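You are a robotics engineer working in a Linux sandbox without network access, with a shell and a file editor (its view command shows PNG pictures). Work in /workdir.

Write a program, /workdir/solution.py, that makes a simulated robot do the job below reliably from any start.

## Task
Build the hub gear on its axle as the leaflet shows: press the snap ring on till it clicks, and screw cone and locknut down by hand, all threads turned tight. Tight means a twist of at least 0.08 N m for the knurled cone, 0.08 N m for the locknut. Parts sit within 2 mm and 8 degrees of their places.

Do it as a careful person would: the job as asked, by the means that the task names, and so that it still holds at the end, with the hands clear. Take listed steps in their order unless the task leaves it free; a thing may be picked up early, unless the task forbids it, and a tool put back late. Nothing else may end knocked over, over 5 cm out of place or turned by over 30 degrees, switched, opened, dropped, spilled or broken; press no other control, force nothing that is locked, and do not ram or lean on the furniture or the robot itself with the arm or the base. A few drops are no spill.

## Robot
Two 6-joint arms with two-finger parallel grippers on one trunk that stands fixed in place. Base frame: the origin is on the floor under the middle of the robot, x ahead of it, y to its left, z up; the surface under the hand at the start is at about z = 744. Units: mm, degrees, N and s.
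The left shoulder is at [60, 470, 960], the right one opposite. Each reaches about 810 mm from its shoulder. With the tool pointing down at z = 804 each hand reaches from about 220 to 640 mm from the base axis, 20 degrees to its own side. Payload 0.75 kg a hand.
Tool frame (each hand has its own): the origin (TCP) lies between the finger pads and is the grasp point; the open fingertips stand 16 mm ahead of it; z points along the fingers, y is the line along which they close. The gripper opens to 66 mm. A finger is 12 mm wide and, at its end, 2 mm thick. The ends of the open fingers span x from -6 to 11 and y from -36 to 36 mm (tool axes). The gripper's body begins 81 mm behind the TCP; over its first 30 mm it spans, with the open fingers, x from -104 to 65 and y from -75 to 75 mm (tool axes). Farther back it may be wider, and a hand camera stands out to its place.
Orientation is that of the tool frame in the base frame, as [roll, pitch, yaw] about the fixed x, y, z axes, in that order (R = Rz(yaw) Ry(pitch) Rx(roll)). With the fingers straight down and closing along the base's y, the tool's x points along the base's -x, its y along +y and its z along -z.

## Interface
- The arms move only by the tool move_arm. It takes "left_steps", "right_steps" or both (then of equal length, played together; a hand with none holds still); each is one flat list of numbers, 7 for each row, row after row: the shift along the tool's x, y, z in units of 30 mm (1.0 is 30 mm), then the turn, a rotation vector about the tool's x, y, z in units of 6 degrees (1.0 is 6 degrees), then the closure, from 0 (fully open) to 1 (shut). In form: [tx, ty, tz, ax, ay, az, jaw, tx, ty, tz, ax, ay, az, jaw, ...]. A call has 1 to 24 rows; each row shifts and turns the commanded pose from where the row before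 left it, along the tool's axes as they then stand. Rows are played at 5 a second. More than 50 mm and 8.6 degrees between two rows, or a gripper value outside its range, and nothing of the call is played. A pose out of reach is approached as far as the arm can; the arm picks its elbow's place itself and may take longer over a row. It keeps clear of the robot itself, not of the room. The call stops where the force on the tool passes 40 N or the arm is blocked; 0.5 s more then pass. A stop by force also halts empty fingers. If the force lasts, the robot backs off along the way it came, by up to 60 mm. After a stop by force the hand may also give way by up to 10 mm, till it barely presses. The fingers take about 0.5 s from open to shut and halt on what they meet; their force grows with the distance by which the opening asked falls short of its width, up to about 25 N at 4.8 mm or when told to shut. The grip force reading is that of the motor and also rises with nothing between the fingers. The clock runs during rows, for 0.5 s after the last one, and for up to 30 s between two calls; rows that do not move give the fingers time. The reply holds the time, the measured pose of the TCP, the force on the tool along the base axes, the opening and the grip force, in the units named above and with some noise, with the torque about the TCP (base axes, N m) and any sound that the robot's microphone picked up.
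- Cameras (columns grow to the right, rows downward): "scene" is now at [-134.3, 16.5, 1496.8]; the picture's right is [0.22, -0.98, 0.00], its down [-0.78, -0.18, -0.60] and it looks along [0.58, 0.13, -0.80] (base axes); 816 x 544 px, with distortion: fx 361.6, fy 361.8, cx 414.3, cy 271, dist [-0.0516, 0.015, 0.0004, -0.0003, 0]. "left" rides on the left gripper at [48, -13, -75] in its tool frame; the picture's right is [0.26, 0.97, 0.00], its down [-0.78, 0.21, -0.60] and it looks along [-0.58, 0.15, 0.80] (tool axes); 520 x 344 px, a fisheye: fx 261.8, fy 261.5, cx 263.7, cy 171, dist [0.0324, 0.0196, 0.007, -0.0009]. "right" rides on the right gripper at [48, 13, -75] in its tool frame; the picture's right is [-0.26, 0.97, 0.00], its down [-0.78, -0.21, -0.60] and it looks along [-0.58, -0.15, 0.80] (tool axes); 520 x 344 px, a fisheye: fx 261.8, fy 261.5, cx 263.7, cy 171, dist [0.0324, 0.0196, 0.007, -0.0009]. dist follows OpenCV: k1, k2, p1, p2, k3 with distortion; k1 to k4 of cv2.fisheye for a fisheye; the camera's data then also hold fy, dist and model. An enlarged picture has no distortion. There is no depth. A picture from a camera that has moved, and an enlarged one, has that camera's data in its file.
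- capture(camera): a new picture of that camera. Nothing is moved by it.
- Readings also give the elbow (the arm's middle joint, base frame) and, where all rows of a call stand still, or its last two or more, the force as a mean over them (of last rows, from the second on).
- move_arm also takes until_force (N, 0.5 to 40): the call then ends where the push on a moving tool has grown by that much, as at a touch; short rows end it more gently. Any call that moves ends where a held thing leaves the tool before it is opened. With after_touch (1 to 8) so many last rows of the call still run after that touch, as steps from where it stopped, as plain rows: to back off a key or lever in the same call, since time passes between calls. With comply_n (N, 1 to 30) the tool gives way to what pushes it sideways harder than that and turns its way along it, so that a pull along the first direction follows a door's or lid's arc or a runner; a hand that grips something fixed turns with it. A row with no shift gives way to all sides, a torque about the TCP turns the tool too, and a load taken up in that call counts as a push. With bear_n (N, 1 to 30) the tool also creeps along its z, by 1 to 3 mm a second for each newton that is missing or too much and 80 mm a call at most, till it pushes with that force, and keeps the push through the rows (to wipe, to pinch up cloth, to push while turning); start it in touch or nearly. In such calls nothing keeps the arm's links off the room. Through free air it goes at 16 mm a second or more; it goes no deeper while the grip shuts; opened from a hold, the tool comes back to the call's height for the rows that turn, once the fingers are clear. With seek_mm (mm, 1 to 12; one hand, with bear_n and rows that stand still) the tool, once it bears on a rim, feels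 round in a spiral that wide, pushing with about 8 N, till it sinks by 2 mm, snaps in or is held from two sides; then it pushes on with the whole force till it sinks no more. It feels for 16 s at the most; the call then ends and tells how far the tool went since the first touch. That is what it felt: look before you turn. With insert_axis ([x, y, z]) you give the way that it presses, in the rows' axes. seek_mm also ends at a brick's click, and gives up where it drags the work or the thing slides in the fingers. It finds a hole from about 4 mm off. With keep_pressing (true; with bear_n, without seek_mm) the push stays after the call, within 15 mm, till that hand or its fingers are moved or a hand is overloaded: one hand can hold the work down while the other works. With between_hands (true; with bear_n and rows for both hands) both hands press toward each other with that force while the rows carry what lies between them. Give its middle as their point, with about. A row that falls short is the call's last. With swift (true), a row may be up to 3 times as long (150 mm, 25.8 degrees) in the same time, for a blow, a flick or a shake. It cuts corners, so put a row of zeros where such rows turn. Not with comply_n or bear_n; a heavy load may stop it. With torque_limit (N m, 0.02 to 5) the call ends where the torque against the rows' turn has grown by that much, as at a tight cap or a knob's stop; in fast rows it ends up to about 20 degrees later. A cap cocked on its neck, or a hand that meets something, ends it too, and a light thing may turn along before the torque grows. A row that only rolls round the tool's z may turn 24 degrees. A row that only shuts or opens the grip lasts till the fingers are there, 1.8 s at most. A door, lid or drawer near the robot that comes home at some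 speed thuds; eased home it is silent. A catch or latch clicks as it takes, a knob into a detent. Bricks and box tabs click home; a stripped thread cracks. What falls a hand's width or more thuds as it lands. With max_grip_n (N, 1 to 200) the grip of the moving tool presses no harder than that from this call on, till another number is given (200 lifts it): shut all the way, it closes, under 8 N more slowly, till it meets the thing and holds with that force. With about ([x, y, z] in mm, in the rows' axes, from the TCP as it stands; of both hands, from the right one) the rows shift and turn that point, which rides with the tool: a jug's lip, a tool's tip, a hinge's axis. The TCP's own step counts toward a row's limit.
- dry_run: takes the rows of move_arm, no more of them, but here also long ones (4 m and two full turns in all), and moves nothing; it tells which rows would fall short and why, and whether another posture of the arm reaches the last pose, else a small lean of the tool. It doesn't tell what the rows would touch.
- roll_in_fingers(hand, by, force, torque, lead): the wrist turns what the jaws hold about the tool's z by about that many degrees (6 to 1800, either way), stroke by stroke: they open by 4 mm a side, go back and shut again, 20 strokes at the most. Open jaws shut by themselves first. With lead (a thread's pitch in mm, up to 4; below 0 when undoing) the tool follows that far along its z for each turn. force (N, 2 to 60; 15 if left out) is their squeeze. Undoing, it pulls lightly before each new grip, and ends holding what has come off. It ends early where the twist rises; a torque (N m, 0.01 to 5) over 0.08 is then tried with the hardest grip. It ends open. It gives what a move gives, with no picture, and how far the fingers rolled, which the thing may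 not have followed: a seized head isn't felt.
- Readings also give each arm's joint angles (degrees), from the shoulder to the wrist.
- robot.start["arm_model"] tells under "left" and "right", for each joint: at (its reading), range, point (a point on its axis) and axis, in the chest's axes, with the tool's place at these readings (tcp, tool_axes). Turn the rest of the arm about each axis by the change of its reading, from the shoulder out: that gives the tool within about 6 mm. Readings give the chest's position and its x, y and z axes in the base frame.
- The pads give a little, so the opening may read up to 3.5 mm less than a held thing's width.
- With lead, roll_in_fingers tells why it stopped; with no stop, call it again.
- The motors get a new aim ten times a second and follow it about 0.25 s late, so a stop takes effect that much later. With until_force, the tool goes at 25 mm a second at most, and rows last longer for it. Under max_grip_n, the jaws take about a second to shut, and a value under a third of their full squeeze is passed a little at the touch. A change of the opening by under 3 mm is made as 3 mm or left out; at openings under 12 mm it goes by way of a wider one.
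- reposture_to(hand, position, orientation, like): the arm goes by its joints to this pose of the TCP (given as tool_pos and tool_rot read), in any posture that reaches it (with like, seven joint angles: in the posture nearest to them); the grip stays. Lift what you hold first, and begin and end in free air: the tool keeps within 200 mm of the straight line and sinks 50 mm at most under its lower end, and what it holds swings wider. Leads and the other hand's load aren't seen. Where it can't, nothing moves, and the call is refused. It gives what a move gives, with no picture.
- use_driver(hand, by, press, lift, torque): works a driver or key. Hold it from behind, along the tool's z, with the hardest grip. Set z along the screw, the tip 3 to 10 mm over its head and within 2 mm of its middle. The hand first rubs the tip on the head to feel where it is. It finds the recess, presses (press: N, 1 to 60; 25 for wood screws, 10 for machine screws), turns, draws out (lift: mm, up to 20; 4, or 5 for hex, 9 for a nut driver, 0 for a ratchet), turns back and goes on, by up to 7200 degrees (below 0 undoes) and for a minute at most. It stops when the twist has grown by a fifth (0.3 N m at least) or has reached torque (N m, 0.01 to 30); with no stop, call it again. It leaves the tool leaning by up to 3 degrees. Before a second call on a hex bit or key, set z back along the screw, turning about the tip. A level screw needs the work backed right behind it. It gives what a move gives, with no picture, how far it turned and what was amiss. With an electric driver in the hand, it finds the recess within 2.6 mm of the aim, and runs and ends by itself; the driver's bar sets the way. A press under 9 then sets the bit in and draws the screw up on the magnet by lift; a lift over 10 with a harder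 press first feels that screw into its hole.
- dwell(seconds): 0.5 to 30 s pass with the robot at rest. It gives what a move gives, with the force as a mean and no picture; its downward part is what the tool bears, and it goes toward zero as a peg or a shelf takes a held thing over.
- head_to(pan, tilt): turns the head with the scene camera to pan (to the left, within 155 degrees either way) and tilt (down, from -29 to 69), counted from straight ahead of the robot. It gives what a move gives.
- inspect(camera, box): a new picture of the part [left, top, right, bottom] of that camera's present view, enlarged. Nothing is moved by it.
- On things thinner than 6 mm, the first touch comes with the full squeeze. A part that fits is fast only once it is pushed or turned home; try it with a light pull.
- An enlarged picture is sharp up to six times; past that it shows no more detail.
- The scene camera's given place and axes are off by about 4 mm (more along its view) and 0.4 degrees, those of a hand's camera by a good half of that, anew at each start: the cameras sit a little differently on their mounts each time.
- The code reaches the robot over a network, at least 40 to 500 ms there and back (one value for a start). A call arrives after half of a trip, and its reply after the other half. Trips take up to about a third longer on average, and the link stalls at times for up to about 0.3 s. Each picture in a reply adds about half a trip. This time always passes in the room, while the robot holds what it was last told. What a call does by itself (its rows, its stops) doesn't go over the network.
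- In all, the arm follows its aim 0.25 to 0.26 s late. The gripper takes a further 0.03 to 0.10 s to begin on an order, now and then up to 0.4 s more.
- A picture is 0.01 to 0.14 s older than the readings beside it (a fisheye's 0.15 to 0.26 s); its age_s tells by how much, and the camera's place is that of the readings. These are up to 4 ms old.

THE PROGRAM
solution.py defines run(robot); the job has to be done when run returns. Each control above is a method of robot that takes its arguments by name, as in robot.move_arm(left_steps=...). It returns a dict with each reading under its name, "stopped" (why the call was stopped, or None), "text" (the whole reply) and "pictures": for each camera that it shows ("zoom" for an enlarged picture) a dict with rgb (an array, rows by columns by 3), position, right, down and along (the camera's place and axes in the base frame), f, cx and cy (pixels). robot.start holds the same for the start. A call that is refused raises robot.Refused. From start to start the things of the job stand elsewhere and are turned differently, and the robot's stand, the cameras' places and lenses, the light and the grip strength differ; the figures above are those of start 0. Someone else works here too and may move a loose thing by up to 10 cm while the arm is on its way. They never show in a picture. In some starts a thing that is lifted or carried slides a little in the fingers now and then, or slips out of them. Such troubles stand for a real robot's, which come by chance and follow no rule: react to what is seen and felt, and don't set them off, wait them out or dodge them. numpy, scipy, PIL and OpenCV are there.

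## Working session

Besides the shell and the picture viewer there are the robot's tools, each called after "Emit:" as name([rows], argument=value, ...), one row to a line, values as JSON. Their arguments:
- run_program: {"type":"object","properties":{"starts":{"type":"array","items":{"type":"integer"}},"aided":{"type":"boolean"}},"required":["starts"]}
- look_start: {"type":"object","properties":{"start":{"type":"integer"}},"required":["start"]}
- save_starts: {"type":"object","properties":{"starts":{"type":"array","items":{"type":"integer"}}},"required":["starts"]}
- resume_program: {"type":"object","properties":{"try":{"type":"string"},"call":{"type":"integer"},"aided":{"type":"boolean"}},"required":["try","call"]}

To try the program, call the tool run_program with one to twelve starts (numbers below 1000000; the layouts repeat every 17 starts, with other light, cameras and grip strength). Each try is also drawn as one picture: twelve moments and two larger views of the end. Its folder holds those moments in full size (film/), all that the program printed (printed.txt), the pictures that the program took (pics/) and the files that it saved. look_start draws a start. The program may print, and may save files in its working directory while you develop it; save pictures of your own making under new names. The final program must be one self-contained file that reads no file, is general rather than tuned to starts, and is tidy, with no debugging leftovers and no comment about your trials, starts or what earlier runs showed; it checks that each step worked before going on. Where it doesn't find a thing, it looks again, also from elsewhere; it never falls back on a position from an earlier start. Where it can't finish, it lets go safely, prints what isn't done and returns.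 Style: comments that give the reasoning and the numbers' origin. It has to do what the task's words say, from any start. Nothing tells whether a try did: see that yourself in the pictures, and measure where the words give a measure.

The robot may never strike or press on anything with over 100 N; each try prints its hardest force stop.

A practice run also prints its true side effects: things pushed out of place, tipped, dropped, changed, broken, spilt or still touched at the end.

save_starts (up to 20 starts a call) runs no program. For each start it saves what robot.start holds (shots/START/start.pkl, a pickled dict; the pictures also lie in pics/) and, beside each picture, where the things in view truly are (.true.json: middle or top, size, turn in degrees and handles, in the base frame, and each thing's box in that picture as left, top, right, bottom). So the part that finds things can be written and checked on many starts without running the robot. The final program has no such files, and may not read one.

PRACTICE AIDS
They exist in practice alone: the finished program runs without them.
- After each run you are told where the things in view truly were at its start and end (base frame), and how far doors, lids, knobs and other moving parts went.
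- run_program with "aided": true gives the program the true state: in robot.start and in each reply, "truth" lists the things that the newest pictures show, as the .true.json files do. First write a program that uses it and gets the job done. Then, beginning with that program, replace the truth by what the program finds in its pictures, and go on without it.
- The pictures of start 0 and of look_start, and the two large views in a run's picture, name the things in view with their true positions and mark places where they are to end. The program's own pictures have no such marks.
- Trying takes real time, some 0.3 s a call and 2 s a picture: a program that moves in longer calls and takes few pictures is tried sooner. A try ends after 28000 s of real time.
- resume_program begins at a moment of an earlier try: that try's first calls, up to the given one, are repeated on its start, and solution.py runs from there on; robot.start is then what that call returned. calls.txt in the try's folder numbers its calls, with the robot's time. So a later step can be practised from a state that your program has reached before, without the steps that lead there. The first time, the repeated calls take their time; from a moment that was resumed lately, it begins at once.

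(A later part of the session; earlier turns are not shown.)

```bash
cd /workdir && ls && wc -l src/* solution.py final_058.py && cat dev/x60.py && diff -r src_bak_060 src
```

```text
dev
final_058.py
m0.jpg
m0.png
m1.png
pics
runs
shots
solution.py
src
src_bak_044
src_bak_049
src_bak_050
src_bak_053
src_bak_057
src_bak_058
src_bak_060
start0
   102 src/10_math.py
   317 src/20_vision.py
   264 src/30_shapes.py
   303 src/40_arm.py
   102 src/50_calibration.py
   296 src/55_finding.py
   170 src/60_bench.py
   249 src/70_survey.py
   129 src/75_planning.py
   295 src/80_handling.py
   132 src/85_fastening.py
   152 src/90_job.py
  2620 solution.py
  2435 final_058.py
  7566 total
import re
def run(robot):
    robot=Counted(robot); job=Job(robot); job.start(); checkpoint(robot,job,'00')
    seed=int(re.search(r'start(\d+)',os.getcwd()).group(1))
    orig=Bench.grip_costs
    def gc(self,arms,part,*a,**k):
        c,l=orig(self,arms,part,*a,**k)
        if part.kind is PAWL_KIND:
            if seed%2: c[:,10:]=np.inf
            else: c[:,6:10]=np.inf
        return c,l
    Bench.grip_costs=gc
    easy=max([p for p in job.bench.parts if p.kind is PAWL_KIND],key=lambda p:norm((p.T-job.bench.axle)[:2,3]))
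    seat=Seat(None,pose([0,0,45],rot_z(-90))@pose([0,-POCKET_RADIUS,17])@pose(rotation=rot_z(180)),5,1)
    for k in range(5):
        try:
            part=[p for p in job.bench.parts if p.kind is PAWL_KIND and p is not easy][0]
            if part.T is None: raise Trouble('lost')
            job.rate_seat(part,seat)
            plan=job.choose([part],[seat])
            if plan.seat is seat: print('Done after',k,'sloping' if seed%2 else 'corner'); break
            plan=job.pick(plan)
            if plan: job.put(plan); job.see_loose(plan.arm,part); print('RESULT laid, lean',round(lean_of(part.T)))
        except Trouble as t:
            print('Trouble: '+str(t)); job.free_hands(); job.survey()
    job.free_hands()
diff -r src_bak_060/30_shapes.py src/30_shapes.py
152c152,153
<     them, by how much the line along which they close slopes, and how far they reach past the point."""
---
>     them, by how much the line along which they close slopes, and how far they reach past the point.
>     A makeshift grip is for places where no other one reaches."""
154c155
<     def __init__(self, bearing, width, point=(0, 0), slope=0, past=0):
---
>     def __init__(self, bearing, width, point=(0, 0), slope=0, past=0, makeshift=False):
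155a157
>         self.makeshift = makeshift
202,203c204,205
< # move it: on its sides, along its back (which slants by 18 degrees) when it lies on that, or
< # sloping where the axle is in the way. From a sloping grip it squares up to the pads.
---
> # move it: on its sides, along its back (which slants by 18 degrees) when it lies on that, or, where
> # the axle is in the way, sloping or on its corners. From the last two it tends to square up to the pads.
207c209,211
<               + [Grip(bearing, 16, (0, -1.3), slope) for slope in (-22, 22) for bearing in (90, 270)])
---
>               + [Grip(bearing, 16, (0, -1.3), slope, makeshift=True) for slope in (-22, 22) for bearing in (90, 270)]
>               + [Grip(bearing, round(np.ptp(PAWL @ polar(1, bearing + 90)[:2])), (-0.5, -0.7), makeshift=True)
>                  for bearing in range(0, 360, 18) if bearing % 180 not in (0, 72, 90)])
diff -r src_bak_060/60_bench.py src/60_bench.py
159,160c159,160
<         # A toppled part tends to squirt out of a sloping grip, so that is its last resort.
<         cost = cost + 20 * (lean_of(T) > 45) * np.array([grip.slope != 0 for grip in kind.grips])[:, None]
---
>         # A part may squirt out of a makeshift grip, above all when it has toppled.
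>         cost = cost + (20 if lean_of(T) > 45 else 3) * np.array([grip.makeshift for grip in kind.grips])[:, None]
diff -r src_bak_060/75_planning.py src/75_planning.py
41,42c41,43
<             seat.costs[:, 6:] = seat.costs[:, [0, 1, 0, 1]]
<             seat.costs[:, 2 if seat.mouth else 10:] = np.inf
---
>             seat.costs[:, 6:10] = seat.costs[:, [0, 1, 0, 1]]  # the sloping grips have squared up by then
>             if seat.mouth:
>                 seat.costs[:, 2:] = np.inf
diff -r src_bak_060/80_handling.py src/80_handling.py
142c142,144
<         allowed = 2.5 if grounded else min(1.8, (part.kind.height - part.kind.tip) / 3)
---
>         # Of sloping fingers, the upper one would pass over the part if they stayed high.
>         low = grounded or plan.grip.slope != 0
>         allowed = 2.5 if grounded else 0.3 if low else min(1.8, (part.kind.height - part.kind.tip) / 3)
145c147
<             arm.approach(plan.tool, PADS, self.way_in(arm, plan.tool, arm.opening), 1.5 * grounded)
---
>             arm.approach(plan.tool, PADS, self.way_in(arm, plan.tool, arm.opening), 1.5 * low)
```

Emit:
run_program(starts=[122,139,156,173,190,207,224,241,258,275,292,309])

```text
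start 122: the program ran to its end; ended at 331 s after 167 calls; force stops 0; side effects: none; picture: runs/061_start122/film.png
truly, at the start (base frame, mm): ball cage middle [435.0, 38.0, 753.0], turned -90.0 degrees; ball cage middle [435.0, -25.0, 753.0], turned -90.0 degrees; planet carrier middle [510.0, -12.0, 753.0], turned -90.0 degrees; planet pin middle [527.0, 37.0, 754.0], turned 54.0 degrees; planet gear middle [381.0, -60.0, 749.0], turned -104.0 degrees; planet gear middle [406.0, -120.0, 749.0], turned -87.0 degrees; planet pin middle [513.0, -278.0, 754.0], turned 53.0 degrees; planet gear middle [378.0, -186.0, 751.0], turned -97.0 degrees; gear ring middle [617.0, 31.0, 755.0], turned -104.0 degrees; pawl middle [559.0, -73.0, 750.0], turned -154.0 degrees; pawl middle [384.0, -280.0, 750.0], turned 45.0 degrees; bronze clutch middle [450.0, -73.0, 750.0], turned -101.0 degrees; ball ring middle [638.0, -114.0, 753.0], turned -115.0 degrees; sprocket driver middle [511.0, -221.0, 755.0], turned -54.0 degrees; dust ring middle [592.0, -295.0, 753.0], turned -90.0 degrees; three-lug sprocket middle [638.0, -200.0, 755.0], turned -90.0 degrees
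truly, at the end (base frame, mm): ball cage middle [435.0, 38.0, 753.0], turned -90.0 degrees; ball cage middle [435.0, -25.0, 753.0], turned -90.0 degrees; planet carrier middle [510.0, -12.0, 753.0], turned -90.0 degrees; planet pin middle [527.0, 37.0, 754.0], turned 54.0 degrees; planet gear middle [381.0, -60.0, 749.0], turned -104.0 degrees; planet pin middle [602.0, -27.0, 754.0], turned 53.0 degrees; planet gear middle [406.0, -120.0, 749.0], turned -87.0 degrees; planet pin middle [513.0, -278.0, 754.0], turned 53.0 degrees; planet gear middle [378.0, -186.0, 751.0], turned -97.0 degrees; gear ring middle [617.0, 31.0, 755.0], turned -104.0 degrees; pawl middle [364.0, -242.0, 750.0], turned 5.0 degrees; pawl middle [384.0, -280.0, 750.0], turned 45.0 degrees; bronze clutch middle [450.0, -73.0, 750.0], turned -101.0 degrees; ball ring middle [638.0, -114.0, 753.0], turned -115.0 degrees; sprocket driver middle [511.0, -221.0, 755.0], turned -54.0 degrees; dust ring middle [592.0, -295.0, 753.0], turned -90.0 degrees
T: the fingers did not get hold of the pawl
RESULT laid, lean 0
Done after 2 corner

start 139: the program ran to its end; ended at 251 s after 129 calls; force stops 0; side effects: none; picture: runs/061_start139/film.png
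truly, at the start (base frame, mm): ball cage middle [435.0, 38.0, 753.0], turned -90.0 degrees; ball cage middle [435.0, -25.0, 753.0], turned -90.0 degrees; planet carrier middle [510.0, -12.0, 753.0], turned -90.0 degrees; planet pin middle [527.0, 37.0, 754.0], turned 54.0 degrees; planet gear middle [381.0, -60.0, 749.0], turned -104.0 degrees; planet gear middle [405.0, -120.0, 749.0], turned -87.0 degrees; planet gear middle [377.0, -186.0, 751.0], turned -97.0 degrees; gear ring middle [617.0, 31.0, 755.0], turned -104.0 degrees; pawl middle [559.0, -74.0, 750.0], turned -154.0 degrees; pawl middle [384.0, -280.0, 750.0], turned 45.0 degrees; bronze clutch middle [450.0, -74.0, 750.0], turned -101.0 degrees; ball ring middle [638.0, -114.0, 753.0], turned -115.0 degrees; sprocket driver middle [511.0, -221.0, 755.0], turned -54.0 degrees; dust ring middle [592.0, -295.0, 753.0], turned -90.0 degrees; three-lug sprocket middle [638.0, -200.0, 755.0], turned -90.0 degrees; snap ring middle [435.0, -290.0, 755.0], turned -90.0 degrees
truly, at the end (base frame, mm): ball cage middle [435.0, 38.0, 753.0], turned -90.0 degrees; ball cage middle [435.0, -25.0, 753.0], turned -90.0 degrees; planet carrier middle [510.0, -12.0, 753.0], turned -90.0 degrees; planet pin middle [527.0, 37.0, 754.0], turned 54.0 degrees; planet gear middle [381.0, -60.0, 749.0], turned -104.0 degrees; planet gear middle [405.0, -120.0, 749.0], turned -87.0 degrees; planet gear middle [377.0, -186.0, 751.0], turned -97.0 degrees; gear ring middle [617.0, 31.0, 755.0], turned -104.0 degrees; pawl middle [397.0, -235.0, 750.0], turned 28.0 degrees; pawl middle [384.0, -280.0, 750.0], turned 45.0 degrees; bronze clutch middle [450.0, -74.0, 750.0], turned -101.0 degrees; ball ring middle [638.0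, -114.0, 753.0], turned -115.0 degrees; sprocket driver middle [511.0, -221.0, 755.0], turned -54.0 degrees; dust ring middle [592.0, -295.0, 753.0], turned -90.0 degrees; three-lug sprocket middle [638.0, -200.0, 755.0], turned -90.0 degrees; snap ring middle [435.0, -290.0, 755.0], turned -90.0 degrees
RESULT laid, lean 1
Done after 1 sloping

start 156: the program ran to its end; ended at 295 s after 164 calls; force stops 0; side effects: none; picture: runs/061_start156/film.png
truly, at the start (base frame, mm): ball cage middle [435.0, 38.0, 753.0], turned -90.0 degrees; ball cage middle [435.0, -25.0, 753.0], turned -90.0 degrees; planet carrier middle [510.0, -12.0, 753.0], turned -90.0 degrees; planet gear middle [381.0, -60.0, 749.0], turned -104.0 degrees; planet gear middle [406.0, -120.0, 749.0], turned -87.0 degrees; planet gear middle [378.0, -186.0, 751.0], turned -97.0 degrees; gear ring middle [617.0, 31.0, 755.0], turned -104.0 degrees; pawl middle [384.0, -280.0, 750.0], turned 45.0 degrees; bronze clutch middle [450.0, -73.0, 750.0], turned -101.0 degrees; ball ring middle [638.0, -114.0, 753.0], turned -115.0 degrees; sprocket driver middle [511.0, -221.0, 755.0], turned -54.0 degrees; dust ring middle [592.0, -295.0, 753.0], turned -90.0 degrees; three-lug sprocket middle [638.0, -200.0, 755.0], turned -90.0 degrees; snap ring middle [435.0, -290.0, 755.0], turned -90.0 degrees; knurled cone middle [458.0, -138.0, 748.0], turned -108.0 degrees; locknut middle [456.0, -231.0, 748.0], turned -86.0 degrees
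truly, at the end (base frame, mm): ball cage middle [435.0, 38.0, 753.0], turned -90.0 degrees; ball cage middle [435.0, -25.0, 753.0], turned -90.0 degrees; planet carrier middle [510.0, -12.0, 753.0], turned -90.0 degrees; planet pin middle [527.0, 37.0, 754.0], turned 54.0 degrees; planet gear middle [381.0, -60.0, 749.0], turned -104.0 degrees; planet pin middle [602.0, -27.0, 754.0], turned 53.0 degrees; planet gear middle [406.0, -120.0, 749.0], turned -87.0 degrees; planet gear middle [378.0, -186.0, 751.0], turned -97.0 degrees; gear ring middle [617.0, 31.0, 755.0], turned -104.0 degrees; pawl middle [490.0, -313.0, 750.0], turned 154.0 degrees; pawl middle [384.0, -280.0, 750.0], turned 45.0 degrees; bronze clutch middle [450.0, -73.0, 750.0], turned -101.0 degrees; ball ring middle [638.0, -114.0, 753.0], turned -115.0 degrees; sprocket driver middle [511.0, -221.0, 755.0], turned -54.0 degrees; dust ring middle [592.0, -295.0, 753.0], turned -90.0 degrees; three-lug sprocket middle [638.0, -200.0, 755.0], turned -90.0 degrees
T: the fingers did not get hold of the pawl
RESULT laid, lean 0
Done after 2 corner

start 173: the program ran to its end; ended at 232 s after 136 calls; force stops 0; side effects: none; picture: runs/061_start173/film.png
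truly, at the start (base frame, mm): ball cage middle [435.0, 38.0, 753.0], turned -90.0 degrees; ball cage middle [435.0, -25.0, 753.0], turned -90.0 degrees; planet carrier middle [510.0, -12.0, 753.0], turned -90.0 degrees; planet gear middle [381.0, -60.0, 749.0], turned -104.0 degrees; planet gear middle [406.0, -120.0, 749.0], turned -87.0 degrees; planet gear middle [378.0, -186.0, 751.0], turned -97.0 degrees; gear ring middle [617.0, 31.0, 755.0], turned -104.0 degrees; pawl middle [384.0, -280.0, 750.0], turned 45.0 degrees; bronze clutch middle [450.0, -73.0, 750.0], turned -101.0 degrees; ball ring middle [638.0, -114.0, 753.0], turned -115.0 degrees; sprocket driver middle [511.0, -221.0, 755.0], turned -54.0 degrees; dust ring middle [592.0, -295.0, 753.0], turned -90.0 degrees; three-lug sprocket middle [638.0, -200.0, 755.0], turned -90.0 degrees; snap ring middle [435.0, -290.0, 755.0], turned -90.0 degrees; knurled cone middle [458.0, -138.0, 748.0], turned -108.0 degrees; locknut middle [456.0, -231.0, 748.0], turned -86.0 degrees
truly, at the end (base frame, mm): ball cage middle [435.0, 38.0, 753.0], turned -90.0 degrees; ball cage middle [435.0, -25.0, 753.0], turned -90.0 degrees; planet carrier middle [510.0, -12.0, 753.0], turned -90.0 degrees; planet pin middle [527.0, 37.0, 754.0], turned 54.0 degrees; planet gear middle [381.0, -60.0, 749.0], turned -104.0 degrees; planet pin middle [602.0, -27.0, 754.0], turned 53.0 degrees; planet gear middle [406.0, -120.0, 749.0], turned -87.0 degrees; planet gear middle [378.0, -186.0, 751.0], turned -97.0 degrees; gear ring middle [617.0, 31.0, 755.0], turned -104.0 degrees; pawl middle [399.0, -235.0, 750.0], turned 25.0 degrees; pawl middle [384.0, -280.0, 750.0], turned 45.0 degrees; bronze clutch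 middle [450.0, -73.0, 750.0], turned -101.0 degrees; ball ring middle [638.0, -114.0, 753.0], turned -115.0 degrees; sprocket driver middle [511.0, -221.0, 755.0], turned -54.0 degrees; dust ring middle [592.0, -295.0, 753.0], turned -90.0 degrees; three-lug sprocket middle [638.0, -200.0, 755.0], turned -90.0 degrees
RESULT laid, lean 1
Done after 1 sloping

start 190: the program ran to its end; ended at 314 s after 168 calls; force stops 0; side effects: none; picture: runs/061_start190/film.png
truly, at the start (base frame, mm): ball cage middle [435.0, 38.0, 753.0], turned -90.0 degrees; ball cage middle [435.0, -25.0, 753.0], turned -90.0 degrees; planet carrier middle [510.0, -12.0, 753.0], turned -90.0 degrees; planet pin middle [527.0, 37.0, 754.0], turned 54.0 degrees; planet gear middle [381.0, -60.0, 749.0], turned -104.0 degrees; planet gear middle [405.0, -120.0, 749.0], turned -87.0 degrees; planet gear middle [377.0, -186.0, 751.0], turned -97.0 degrees; gear ring middle [617.0, 31.0, 755.0], turned -104.0 degrees; pawl middle [384.0, -280.0, 750.0], turned 45.0 degrees; bronze clutch middle [450.0, -74.0, 750.0], turned -101.0 degrees; ball ring middle [638.0, -114.0, 753.0], turned -115.0 degrees; sprocket driver middle [511.0, -221.0, 755.0], turned -54.0 degrees; dust ring middle [592.0, -295.0, 753.0], turned -90.0 degrees; three-lug sprocket middle [638.0, -200.0, 755.0], turned -90.0 degrees; snap ring middle [435.0, -290.0, 755.0], turned -90.0 degrees; knurled cone middle [458.0, -138.0, 748.0], turned -108.0 degrees
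truly, at the end (base frame, mm): ball cage middle [435.0, 38.0, 753.0], turned -90.0 degrees; ball cage middle [435.0, -25.0, 753.0], turned -90.0 degrees; planet carrier middle [510.0, -12.0, 753.0], turned -90.0 degrees; planet pin middle [527.0, 37.0, 754.0], turned 54.0 degrees; planet gear middle [381.0, -60.0, 749.0], turned -104.0 degrees; planet pin middle [602.0, -27.0, 754.0], turned 53.0 degrees; planet gear middle [405.0, -120.0, 749.0], turned -87.0 degrees; planet gear middle [377.0, -186.0, 751.0], turned -97.0 degrees; gear ring middle [617.0, 31.0, 755.0], turned -104.0 degrees; pawl middle [490.0, -313.0, 750.0], turned 154.0 degrees; pawl middle [384.0, -280.0, 750.0], turned 45.0 degrees; bronze clutch middle [450.0, -74.0, 750.0], turned -101.0 degrees; ball ring middle [638.0, -114.0, 753.0], turned -115.0 degrees; sprocket driver middle [511.0, -221.0, 755.0], turned -54.0 degrees; dust ring middle [592.0, -295.0, 753.0], turned -90.0 degrees; three-lug sprocket middle [638.0, -200.0, 755.0], turned -90.0 degrees
T: the fingers did not get hold of the pawl
RESULT laid, lean 0
Done after 2 corner

start 207: the program ran to its end; ended at 573 s after 261 calls; force stops 0; side effects: none; picture: runs/061_start207/film.png
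truly, at the start (base frame, mm): ball cage middle [435.0, 38.0, 753.0], turned -90.0 degrees; ball cage middle [435.0, -25.0, 753.0], turned -90.0 degrees; planet carrier middle [510.0, -12.0, 753.0], turned -90.0 degrees; planet pin middle [527.0, 37.0, 754.0], turned 54.0 degrees; planet gear middle [381.0, -60.0, 749.0], turned -104.0 degrees; planet gear middle [405.0, -120.0, 749.0], turned -87.0 degrees; planet pin middle [513.0, -278.0, 754.0], turned 53.0 degrees; planet gear middle [377.0, -186.0, 751.0], turned -97.0 degrees; gear ring middle [617.0, 31.0, 755.0], turned -104.0 degrees; pawl middle [384.0, -280.0, 750.0], turned 45.0 degrees; bronze clutch middle [450.0, -74.0, 750.0], turned -101.0 degrees; ball ring middle [638.0, -114.0, 753.0], turned -115.0 degrees; sprocket driver middle [511.0, -221.0, 755.0], turned -54.0 degrees; dust ring middle [592.0, -295.0, 753.0], turned -90.0 degrees; three-lug sprocket middle [638.0, -200.0, 755.0], turned -90.0 degrees; snap ring middle [435.0, -290.0, 755.0], turned -90.0 degrees
truly, at the end (base frame, mm): ball cage middle [435.0, 38.0, 753.0], turned -90.0 degrees; ball cage middle [435.0, -25.0, 753.0], turned -90.0 degrees; planet carrier middle [392.0, -236.0, 749.0], turned 118.0 degrees; planet gear middle [381.0, -60.0, 749.0], turned -104.0 degrees; planet gear middle [405.0, -120.0, 749.0], turned -87.0 degrees; planet pin middle [513.0, -278.0, 754.0], turned 53.0 degrees; planet gear middle [377.0, -186.0, 751.0], turned -97.0 degrees; gear ring middle [617.0, 31.0, 755.0], turned -104.0 degrees; pawl middle [404.0, -81.0, 750.0], turned 59.0 degrees; pawl middle [384.0, -280.0, 750.0], turned 45.0 degrees; bronze clutch middle [450.0, -74.0, 750.0], turned -101.0 degrees; ball ring middle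 [638.0, -114.0, 753.0], turned -115.0 degrees; sprocket driver middle [511.0, -221.0, 755.0], turned -54.0 degrees; dust ring middle [592.0, -295.0, 753.0], turned -90.0 degrees; three-lug sprocket middle [638.0, -200.0, 755.0], turned -90.0 degrees; snap ring middle [435.0, -290.0, 755.0], turned -90.0 degrees
T: the pawl is not where it was
T: the pawl is out of the camera's view
RESULT laid, lean 1
Done after 3 sloping

start 224: the program ran to its end; ended at 298 s after 167 calls; force stops 0; side effects: none; picture: runs/061_start224/film.png
truly, at the start (base frame, mm): ball cage middle [435.0, 38.0, 753.0], turned -90.0 degrees; ball cage middle [435.0, -25.0, 753.0], turned -90.0 degrees; planet carrier middle [510.0, -12.0, 753.0], turned -90.0 degrees; planet gear middle [381.0, -60.0, 749.0], turned -104.0 degrees; planet gear middle [406.0, -120.0, 749.0], turned -87.0 degrees; planet pin middle [513.0, -278.0, 754.0], turned 53.0 degrees; planet gear middle [378.0, -186.0, 751.0], turned -97.0 degrees; gear ring middle [617.0, 31.0, 755.0], turned -104.0 degrees; pawl middle [384.0, -280.0, 750.0], turned 45.0 degrees; bronze clutch middle [450.0, -73.0, 750.0], turned -101.0 degrees; ball ring middle [638.0, -114.0, 753.0], turned -115.0 degrees; sprocket driver middle [511.0, -221.0, 755.0], turned -54.0 degrees; dust ring middle [592.0, -295.0, 753.0], turned -90.0 degrees; three-lug sprocket middle [638.0, -200.0, 755.0], turned -90.0 degrees; snap ring middle [435.0, -290.0, 755.0], turned -90.0 degrees; knurled cone middle [458.0, -138.0, 748.0], turned -108.0 degrees
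truly, at the end (base frame, mm): ball cage middle [435.0, 38.0, 753.0], turned -90.0 degrees; ball cage middle [435.0, -25.0, 753.0], turned -90.0 degrees; planet carrier middle [510.0, -12.0, 753.0], turned -90.0 degrees; planet pin middle [527.0, 37.0, 754.0], turned 54.0 degrees; planet gear middle [381.0, -60.0, 749.0], turned -104.0 degrees; planet gear middle [406.0, -120.0, 749.0], turned -87.0 degrees; planet pin middle [513.0, -278.0, 754.0], turned 53.0 degrees; planet gear middle [378.0, -186.0, 751.0], turned -97.0 degrees; gear ring middle [617.0, 31.0, 755.0], turned -104.0 degrees; pawl middle [490.0, -313.0, 750.0], turned 154.0 degrees; pawl middle [384.0, -280.0, 750.0], turned 45.0 degrees; bronze clutch middle [450.0, -73.0, 750.0], turned -101.0 degrees; ball ring middle [638.0, -114.0, 753.0], turned -115.0 degrees; sprocket driver middle [511.0, -221.0, 755.0], turned -54.0 degrees; dust ring middle [592.0, -295.0, 753.0], turned -90.0 degrees; three-lug sprocket middle [638.0, -200.0, 755.0], turned -90.0 degrees
T: the fingers did not get hold of the pawl
RESULT laid, lean 0
Done after 2 corner

start 241: the program ran to its end; ended at 225 s after 128 calls; force stops 0; side effects: none; picture: runs/061_start241/film.png
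truly, at the start (base frame, mm): ball cage middle [435.0, 38.0, 753.0], turned -90.0 degrees; ball cage middle [435.0, -25.0, 753.0], turned -90.0 degrees; planet carrier middle [510.0, -12.0, 753.0], turned -90.0 degrees; planet pin middle [527.0, 37.0, 754.0], turned 54.0 degrees; planet gear middle [381.0, -60.0, 749.0], turned -104.0 degrees; planet gear middle [406.0, -120.0, 749.0], turned -87.0 degrees; planet gear middle [378.0, -186.0, 751.0], turned -97.0 degrees; gear ring middle [617.0, 31.0, 755.0], turned -104.0 degrees; pawl middle [384.0, -280.0, 750.0], turned 45.0 degrees; bronze clutch middle [450.0, -73.0, 750.0], turned -101.0 degrees; ball ring middle [638.0, -114.0, 753.0], turned -115.0 degrees; sprocket driver middle [511.0, -221.0, 755.0], turned -54.0 degrees; dust ring middle [592.0, -295.0, 753.0], turned -90.0 degrees; three-lug sprocket middle [638.0, -200.0, 755.0], turned -90.0 degrees; snap ring middle [435.0, -290.0, 755.0], turned -90.0 degrees; knurled cone middle [458.0, -138.0, 748.0], turned -108.0 degrees
truly, at the end (base frame, mm): ball cage middle [435.0, 38.0, 753.0], turned -90.0 degrees; ball cage middle [435.0, -25.0, 753.0], turned -90.0 degrees; planet carrier middle [510.0, -12.0, 753.0], turned -90.0 degrees; planet pin middle [527.0, 37.0, 754.0], turned 54.0 degrees; planet gear middle [381.0, -60.0, 749.0], turned -104.0 degrees; planet pin middle [602.0, -27.0, 754.0], turned 53.0 degrees; planet gear middle [406.0, -120.0, 749.0], turned -87.0 degrees; planet gear middle [378.0, -186.0, 751.0], turned -97.0 degrees; gear ring middle [617.0, 31.0, 755.0], turned -104.0 degrees; pawl middle [400.0, -235.0, 750.0], turned 25.0 degrees; pawl middle [384.0, -280.0, 750.0], turned 45.0 degrees; bronze clutch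 middle [450.0, -73.0, 750.0], turned -101.0 degrees; ball ring middle [638.0, -114.0, 753.0], turned -115.0 degrees; sprocket driver middle [511.0, -221.0, 755.0], turned -54.0 degrees; dust ring middle [592.0, -295.0, 753.0], turned -90.0 degrees; three-lug sprocket middle [638.0, -200.0, 755.0], turned -90.0 degrees
RESULT laid, lean 1
Done after 1 sloping

start 258: the program ran to its end; ended at 345 s after 173 calls; force stops 0; side effects: none; picture: runs/061_start258/film.png
truly, at the start (base frame, mm): ball cage middle [435.0, 38.0, 753.0], turned -90.0 degrees; ball cage middle [435.0, -25.0, 753.0], turned -90.0 degrees; planet carrier middle [510.0, -12.0, 753.0], turned -90.0 degrees; planet pin middle [527.0, 37.0, 754.0], turned 54.0 degrees; planet gear middle [381.0, -60.0, 749.0], turned -104.0 degrees; planet gear middle [406.0, -120.0, 749.0], turned -87.0 degrees; planet gear middle [378.0, -186.0, 751.0], turned -97.0 degrees; gear ring middle [617.0, 31.0, 755.0], turned -104.0 degrees; pawl middle [384.0, -280.0, 750.0], turned 45.0 degrees; bronze clutch middle [450.0, -73.0, 750.0], turned -101.0 degrees; ball ring middle [638.0, -114.0, 753.0], turned -115.0 degrees; sprocket driver middle [511.0, -221.0, 755.0], turned -54.0 degrees; dust ring middle [592.0, -295.0, 753.0], turned -90.0 degrees; three-lug sprocket middle [638.0, -200.0, 755.0], turned -90.0 degrees; snap ring middle [435.0, -290.0, 755.0], turned -90.0 degrees; knurled cone middle [458.0, -138.0, 748.0], turned -108.0 degrees
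truly, at the end (base frame, mm): ball cage middle [435.0, 38.0, 753.0], turned -90.0 degrees; ball cage middle [435.0, -25.0, 753.0], turned -90.0 degrees; planet carrier middle [510.0, -12.0, 753.0], turned -90.0 degrees; planet pin middle [527.0, 37.0, 754.0], turned 54.0 degrees; planet gear middle [381.0, -60.0, 749.0], turned -104.0 degrees; planet pin middle [602.0, -27.0, 754.0], turned 53.0 degrees; planet gear middle [406.0, -120.0, 749.0], turned -87.0 degrees; planet gear middle [378.0, -186.0, 751.0], turned -97.0 degrees; gear ring middle [617.0, 31.0, 755.0], turned -104.0 degrees; pawl middle [363.0, -242.0, 750.0], turned 4.0 degrees; pawl middle [384.0, -280.0, 750.0], turned 45.0 degrees; bronze clutch middle [450.0, -73.0, 750.0], turned -101.0 degrees; ball ring middle [638.0, -114.0, 753.0], turned -115.0 degrees; sprocket driver middle [511.0, -221.0, 755.0], turned -54.0 degrees; dust ring middle [592.0, -295.0, 753.0], turned -90.0 degrees; three-lug sprocket middle [638.0, -200.0, 755.0], turned -90.0 degrees
T: the fingers did not get hold of the pawl
RESULT laid, lean 0
Done after 2 corner

start 275: the program ran to its end; ended at 249 s after 129 calls; force stops 0; side effects: none; picture: runs/061_start275/film.png
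truly, at the start (base frame, mm): ball cage middle [435.0, 38.0, 753.0], turned -90.0 degrees; ball cage middle [435.0, -25.0, 753.0], turned -90.0 degrees; planet carrier middle [510.0, -12.0, 753.0], turned -90.0 degrees; planet pin middle [527.0, 37.0, 754.0], turned 54.0 degrees; planet gear middle [381.0, -60.0, 749.0], turned -104.0 degrees; planet gear middle [405.0, -120.0, 749.0], turned -87.0 degrees; planet gear middle [377.0, -186.0, 751.0], turned -97.0 degrees; gear ring middle [617.0, 31.0, 755.0], turned -104.0 degrees; pawl middle [384.0, -280.0, 750.0], turned 45.0 degrees; bronze clutch middle [450.0, -74.0, 750.0], turned -101.0 degrees; ball ring middle [638.0, -114.0, 753.0], turned -115.0 degrees; sprocket driver middle [511.0, -221.0, 755.0], turned -54.0 degrees; dust ring middle [592.0, -295.0, 753.0], turned -90.0 degrees; three-lug sprocket middle [638.0, -200.0, 755.0], turned -90.0 degrees; snap ring middle [435.0, -290.0, 755.0], turned -90.0 degrees; knurled cone middle [458.0, -138.0, 748.0], turned -108.0 degrees
truly, at the end (base frame, mm): ball cage middle [435.0, 38.0, 753.0], turned -90.0 degrees; ball cage middle [435.0, -25.0, 753.0], turned -90.0 degrees; planet carrier middle [510.0, -12.0, 753.0], turned -90.0 degrees; planet pin middle [527.0, 37.0, 754.0], turned 54.0 degrees; planet gear middle [381.0, -60.0, 749.0], turned -104.0 degrees; planet pin middle [602.0, -27.0, 754.0], turned 53.0 degrees; planet gear middle [405.0, -120.0, 749.0], turned -87.0 degrees; planet gear middle [377.0, -186.0, 751.0], turned -97.0 degrees; gear ring middle [617.0, 31.0, 755.0], turned -104.0 degrees; pawl middle [399.0, -237.0, 750.0], turned 25.0 degrees; pawl middle [384.0, -280.0, 750.0], turned 45.0 degrees; bronze clutch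 middle [450.0, -74.0, 750.0], turned -101.0 degrees; ball ring middle [638.0, -114.0, 753.0], turned -115.0 degrees; sprocket driver middle [511.0, -221.0, 755.0], turned -54.0 degrees; dust ring middle [592.0, -295.0, 753.0], turned -90.0 degrees; three-lug sprocket middle [638.0, -200.0, 755.0], turned -90.0 degrees
RESULT laid, lean 1
Done after 1 sloping

start 292: the program ran to its end; ended at 300 s after 168 calls; force stops 0; side effects: none; picture: runs/061_start292/film.png
truly, at the start (base frame, mm): ball cage middle [435.0, 38.0, 753.0], turned -90.0 degrees; ball cage middle [435.0, -25.0, 753.0], turned -90.0 degrees; planet carrier middle [510.0, -12.0, 753.0], turned -90.0 degrees; planet pin middle [527.0, 37.0, 754.0], turned 54.0 degrees; planet gear middle [381.0, -60.0, 749.0], turned -104.0 degrees; planet gear middle [405.0, -120.0, 749.0], turned -87.0 degrees; planet gear middle [377.0, -186.0, 751.0], turned -97.0 degrees; gear ring middle [617.0, 31.0, 755.0], turned -104.0 degrees; pawl middle [559.0, -74.0, 750.0], turned -154.0 degrees; pawl middle [384.0, -280.0, 750.0], turned 45.0 degrees; bronze clutch middle [450.0, -74.0, 750.0], turned -101.0 degrees; ball ring middle [638.0, -114.0, 753.0], turned -115.0 degrees; sprocket driver middle [511.0, -221.0, 755.0], turned -54.0 degrees; dust ring middle [592.0, -295.0, 753.0], turned -90.0 degrees; three-lug sprocket middle [638.0, -200.0, 755.0], turned -90.0 degrees; snap ring middle [435.0, -290.0, 755.0], turned -90.0 degrees
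truly, at the end (base frame, mm): ball cage middle [435.0, 38.0, 753.0], turned -90.0 degrees; ball cage middle [435.0, -25.0, 753.0], turned -90.0 degrees; planet carrier middle [510.0, -12.0, 753.0], turned -90.0 degrees; planet pin middle [527.0, 37.0, 754.0], turned 54.0 degrees; planet gear middle [381.0, -60.0, 749.0], turned -104.0 degrees; planet pin middle [602.0, -27.0, 754.0], turned 53.0 degrees; planet gear middle [405.0, -120.0, 749.0], turned -87.0 degrees; planet gear middle [377.0, -186.0, 751.0], turned -97.0 degrees; gear ring middle [617.0, 31.0, 755.0], turned -104.0 degrees; pawl middle [490.0, -312.0, 750.0], turned 154.0 degrees; pawl middle [384.0, -280.0, 750.0], turned 45.0 degrees; bronze clutch middle [450.0, -74.0, 750.0], turned -101.0 degrees; ball ring middle [607.0, -117.0, 753.0], turned -116.0 degrees; sprocket driver middle [511.0, -221.0, 755.0], turned -54.0 degrees; dust ring middle [592.0, -295.0, 753.0], turned -90.0 degrees; three-lug sprocket middle [638.0, -200.0, 755.0], turned -90.0 degrees
T: the fingers did not get hold of the pawl
RESULT laid, lean 0
Done after 2 corner

start 309: the program ran to its end; ended at 234 s after 130 calls; force stops 0; side effects: none; picture: runs/061_start309/film.png
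truly, at the start (base frame, mm): ball cage middle [435.0, 38.0, 753.0], turned -90.0 degrees; ball cage middle [435.0, -25.0, 753.0], turned -90.0 degrees; planet carrier middle [510.0, -12.0, 753.0], turned -90.0 degrees; planet gear middle [381.0, -60.0, 749.0], turned -104.0 degrees; planet gear middle [405.0, -120.0, 749.0], turned -87.0 degrees; planet gear middle [377.0, -186.0, 751.0], turned -97.0 degrees; gear ring middle [617.0, 31.0, 755.0], turned -104.0 degrees; pawl middle [559.0, -74.0, 750.0], turned -154.0 degrees; pawl middle [384.0, -280.0, 750.0], turned 45.0 degrees; bronze clutch middle [450.0, -74.0, 750.0], turned -101.0 degrees; ball ring middle [638.0, -114.0, 753.0], turned -115.0 degrees; sprocket driver middle [511.0, -221.0, 755.0], turned -54.0 degrees; dust ring middle [592.0, -295.0, 753.0], turned -90.0 degrees; three-lug sprocket middle [638.0, -200.0, 755.0], turned -90.0 degrees; snap ring middle [435.0, -290.0, 755.0], turned -90.0 degrees; knurled cone middle [458.0, -138.0, 748.0], turned -108.0 degrees
truly, at the end (base frame, mm): ball cage middle [435.0, 38.0, 753.0], turned -90.0 degrees; ball cage middle [435.0, -25.0, 753.0], turned -90.0 degrees; planet carrier middle [510.0, -12.0, 753.0], turned -90.0 degrees; planet pin middle [527.0, 37.0, 754.0], turned 54.0 degrees; planet gear middle [381.0, -60.0, 749.0], turned -104.0 degrees; planet pin middle [602.0, -27.0, 754.0], turned 53.0 degrees; planet gear middle [405.0, -120.0, 749.0], turned -87.0 degrees; planet gear middle [377.0, -186.0, 751.0], turned -97.0 degrees; gear ring middle [617.0, 31.0, 755.0], turned -104.0 degrees; pawl middle [398.0, -236.0, 750.0], turned 25.0 degrees; pawl middle [384.0, -280.0, 750.0], turned 45.0 degrees; bronze clutch middle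 [450.0, -74.0, 750.0], turned -101.0 degrees; ball ring middle [638.0, -114.0, 753.0], turned -115.0 degrees; sprocket driver middle [511.0, -221.0, 755.0], turned -54.0 degrees; dust ring middle [592.0, -295.0, 753.0], turned -90.0 degrees; three-lug sprocket middle [638.0, -200.0, 755.0], turned -90.0 degrees
RESULT laid, lean 1
Done after 1 sloping
```

```bash
cd /workdir && cat runs/061_start207/log.txt | cut -c1-220 | head -120; echo ------; cat runs/061_start122/log.txt | cut -c1-220 | head -80
```

```text
left [-1.46  0.84 -1.37  3.56 -0.77  1.53  0.11  0.16 -0.25 -0.44  1.29 -1.52 -0.14  0.11  0.08] [ 535.16 -131.6   745.51] 2.029550553863828
right [ 0.3  -0.1   0.85 -1.95 -0.7   5.58 -0.01 -0.48 -0.05 -0.47 -1.95 -4.65 -0.3  -0.12 -0.15] [ 534.13 -133.32  745.33] 3.322304873725443
   lost ['ball cage', 'ball cage', 'planet carrier', 'planet pin', 'planet pin', 'planet pin', 'planet gear', 'planet gear', 'planet gear', 'gear ring', 'pawl', 'pawl', 'bronze clutch', 'ball ring', 'sprocket driver', 'd
   found knurled cone 1.24 [-74.84  -7.9    0.02] 0 0
   found snap ring 1.22 [ -97.63 -159.17   10.07] 0 1
   found planet carrier 1.20 [-22.5  117.8    3.77] 30 0
   found dust ring 1.19 [  59.35 -164.15    7.81] 0 0
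   found locknut 1.17 [ -76.66 -100.06   -0.01] 34 0
   found three-lug sprocket 1.14 [105.31 -69.55   9.86] -91 0
   found gear ring 1.13 [ 84.69 160.62  -0.26] 75 0
   found ball cage 1.04 [-97.97 167.52   5.91] 17 1
   found bronze clutch 1.04 [-82.77  56.31  -0.08] 80 0
   found ball cage 1.03 [-98.01 104.8    5.91] 18 1
   found sprocket driver 1.02 [-21.81 -90.46  -0.13] 65 0
   found ball ring 0.99 [104.99  16.1   -0.1 ] 0 0
   found planet gear 0.89 [-126.83   10.06   -0.01] -2 0
   found planet gear 0.88 [-151.58   69.45   -0.02] -2 0
   found planet gear 0.79 [-155.51  -56.95    2.  ] 5 17
   found planet pin 1.12 [ -19.36 -147.77   -0.01] 0 0
   found pawl 1.10 [26.44 56.23 -0.02] -155 0
   found pawl 1.08 [-148.02 -149.43   -0.04] 45 0
   found planet pin 1.05 [ -5.16 166.12  -0.01] 0 0
   found planet pin 1.00 [ 69.56 103.06  -0.02] 0 0
   missing []
== checkpoint 00 call 94
  choose pawl direct inf pick 11.0 seat 1.3 lean 0
    loose pawl score 0.23 lean 0 [-6.68 -8.38 -0.37] [554.4  -85.71 744.95]
Trouble: the pawl is not where it was
   lost ['pawl']
   examine [ 534.13 -133.32  775.33] []
   examine [564.29 -16.2  749.33] [('pawl', 142, np.float64(0.55), 95, array([566., -16., 747.]))]
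   missing []
  choose pawl direct inf pick inf seat 1.3 lean 95
    loose planet carrier score 0.91 lean 0 [-0.45  0.98  0.28] [512.24 -14.34 749.39]
  pick planet carrier right cost 3.7 b 210 tilt -22 turn 240 lift 1.0 slope 0
    approach [-0.2 -0.4  0.1] [-0.2 -0.1 -0.4] [0.7 0.2 0.1] [ 0.2  0.7 -0.3] elbow 55 [0.14 0.07 1.  ] 0.5
    shut: miss [-0.35  0.69 -0.31] 
    shut: width 57.2 of 58
    held planet carrier score 0.88 w 57.2 [ 0.58  0.18  0.36 -0.06  0.33  0.05]
    held planet carrier score 0.87 w 57.2 [ 0.51  0.05  0.52 -1.01 -0.17  1.31]
    approach [-0.5  0.4 -2.8] [-0.3 -0.5  0.2] [-0.2  0.1 -0.4] [-0.3 -0.9 -0.7] elbow 93 [0.22 0.14 1.  ] 0.6
    sink -1:0.0 -2:1.4 [ 0.29 -0.97]
    attempt 0: above -1.1 lift 0.0 mouth 0
Trouble: the pawl is out of the camera's view
   lost ['planet carrier', 'pawl']
   found planet carrier 1.25 [-140.19 -105.62   -0.25] -2 0
   examine [ 392.99 -237.69  750.08] [('planet carrier', 425, np.float64(0.89), 0, array([ 393., -239.,  749.]))]
   examine [566.35 -15.57 746.7 ] [('pawl', 160, np.float64(0.65), 93, array([566., -15., 746.]))]
   missing []
  choose pawl direct inf pick 5.9 seat 1.3 lean 93
    loose pawl score 0.83 lean 90 [-0.13 -0.5  -1.04] [568.04 -21.87 745.8 ]
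  pick pawl left cost 9.3 b 270 tilt 50 turn 0 lift 0.0 slope 0
    redo [ 0.1 -0.3 -0.7] [-0.3  1.   1.1] [-0.4  1.3  1. ]
    approach [-0.1  1.  -0.4] [-0.6  1.2  0.2] [-0.6 -0.8 -0.6] [ 1.6 -0.2  5.1] elbow 47 [0.19 0.14 1.  ] 0.5
    shut: miss [ 1.21 -1.08  3.57] grounded
    approach [0.9 1.3 2.7] [0.5 0.1 1.2] [-0.7  0.6 -0.9] [1.1 1.3 4.8] elbow 48 [0.19 0.14 1.  ] 0.5
    shut: miss [1.6  0.41 3.29] grounded
    redo [-1.6  1.1 -1.4] [-0.6  0.3  0.4] [1.1 0.8 2.6]
    redo [-0.9  0.2  2.7] [-0.4  1.7 -0.5] [ 1.1 -0.9  0.8]
    approach [-2.8 -0.3 -3.5] [-1.6  1.  -1.8] [-1.3  0.6 -0.9] [1.  0.5 4.8] elbow 46 [0.19 0.14 1.  ] 0.7
    shut: miss [ 1.14 -0.14  3.32] grounded
    approach [-0.4  2.  -1.2] [-1.4 -0.4 -3.2] [ 0.3 -0.4  0.9] [ 1.5 -0.6  4.8] elbow 46 [0.19 0.14 1.  ] 0.8
    shut: miss [ 0.89 -1.39  3.27] grounded
    shut: width 13.8 of 14.95
    held pawl score 0.68 w 13.8 [ 0.11 -0.06 -0.04  1.96 -0.08  1.43]
    held pawl score 0.67 w 13.8 [ 0.05 -0.03 -0.1   0.05 -0.13  0.09]
    redo [-0.9  1.1 -0.9] [ 0.8  0.  -0.1] [ 2.2 -1.1  2. ]
    approach [ 0.7  0.4 -0.1] [-0.  -0.3  0.6] [-0.3 -0.2 -0.5] [-0.3 -1.2 -0.5] elbow 67 [0.22 0.14 1.  ] 0.7
    sink -0:0.0 -2:1.0 [-1.13 -0.38]
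    attempt 0: above -1.5 lift 0.0 mouth 0
    loose pawl score 0.78 lean 1 [-0.7   0.39 -0.95] [405.97 -83.93 744.39]
RESULT laid, lean 1
  choose pawl direct 2.4 pick 0.9 seat 1.3 lean 1
Done after 3 sloping
------
left [-1.4   0.82 -0.95  3.59 -0.93  1.54 -0.1   0.13 -0.24  0.42 -0.44  1.84 -0.08 -0.1  -0.05] [ 535.58 -130.3   745.9 ] 1.804075513822644
right [ 0.34 -0.05  0.72 -1.94 -0.65  5.65 -0.04 -0.42  0.03  0.7  -1.14 -2.16  0.01 -0.01  0.05] [ 534.04 -132.61  745.39] 3.008086020281098
   lost ['ball cage', 'ball cage', 'planet carrier', 'planet pin', 'planet pin', 'planet pin', 'planet gear', 'planet gear', 'planet gear', 'gear ring', 'pawl', 'pawl', 'bronze clutch', 'ball ring', 'sprocket driver', 'd
   found knurled cone 1.22 [-74.94  -7.95  -0.  ] 0 0
   found snap ring 1.20 [ -97.68 -159.35   10.07] 0 1
   found planet carrier 1.18 [-22.55 117.92   3.8 ] 30 0
   found dust ring 1.18 [  59.55 -164.44    7.87] 0 0
   found locknut 1.14 [ -76.66 -100.22   -0.  ] 34 0
   found three-lug sprocket 1.13 [105.56 -69.68   9.92] -90 0
   found gear ring 1.10 [ 84.81 160.82  -0.2 ] 76 0
   found ball cage 1.04 [-98.15 167.66   5.91] 18 1
   found ball cage 1.03 [-98.17 104.84   5.9 ] 17 1
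   found bronze clutch 1.03 [-82.9   56.35  -0.06] 79 0
   found sprocket driver 0.99 [-21.77 -90.54  -0.14] 66 0
   found ball ring 0.98 [105.35  16.07  -0.1 ] 0 0
   found planet gear 0.87 [-151.7    69.42   -0.  ] -2 0
   found planet gear 0.86 [-126.94    9.97   -0.03] -1 0
   found planet gear 0.76 [-155.55  -57.24    1.98] 4 17
   found planet pin 1.09 [ -19.37 -147.93    0.  ] 0 0
   found pawl 1.08 [26.53 56.25 -0.04] -155 0
   found pawl 1.07 [-148.17 -149.62   -0.05] 44 0
   found planet pin 1.06 [ -5.34 166.29   0.01] 0 0
   found planet pin 0.98 [ 69.62 103.15   0.01] 0 0
   missing []
== checkpoint 00 call 95
  choose pawl direct inf pick 6.2 seat 1.3 lean 0
    loose pawl score 0.84 lean 0 [0.03 0.64 0.51] [561.04 -75.93 745.87]
  pick pawl right cost 11.0 b 324 tilt -28 turn 0 lift 0.0 slope 0
    approach [ 0.2  0.4 -0. ] [0.3 0.  0.5] [-0.4  0.1  0.5] [-0.3 -0.2  0.6] elbow 48 [ 0.13 -0.07  1.  ] 0.5
    shut: miss [-0.05 -0.37  0.56] 
    shut: width 5.0 of 10
Trouble: the fingers did not get hold of the pawl
   lost ['pawl']
   found pawl 1.13 [24.61 57.26 -0.03] 178 0
   examine [559.1  -75.55 751.86] [('pawl', 150, np.float64(0.48), 3, array([558., -75., 751.]))]
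   missing []
  choose pawl direct inf pick 3.1 seat 1.3 lean 3
    loose pawl score 0.88 lean 0 [1.2  0.56 1.16] [558.89 -74.74 745.74]
  pick pawl right cost 5.1 b 0 tilt -34 turn 0 lift 0.0 slope 0
    approach [-0.3 -0.  -0.1] [-0.1 -0.3  0.6] [0.2 0.8 0.7] [ 0.1  0.8 -0.3] elbow 61 [ 0.2  -0.07  1.  ] 0.5
    shut: miss [-0.46  0.61 -0.25] 
    shut: width 5.1 of 6.5
    held pawl score 0.68 w 5.0 [-0.15  0.21  0.12  2.92 -0.12 -1.83]
    held pawl score 0.75 w 5.0 [-0.06  0.25 -0.08  1.08 -0.16 -1.97]
    approach [-0.6 -1.  -0.9] [ 0.  -0.8 -1. ] [-0.1 -0.2 -0.9] [0.6 0.1 0.1] elbow 85 [0.22 0.14 1.  ] 0.4
    sink 0:0.0 -2:1.4 [ 0.31 -0.34]
    attempt 0: above -1.1 lift 0.0 mouth 0
    loose pawl score 0.92 lean 0 [-0.17 -0.31 -1.06] [ 364.5  -244.71  744.33]
RESULT laid, lean 0
  choose pawl direct 2.3 pick 0.8 seat 1.3 lean 0
Done after 2 corner
```

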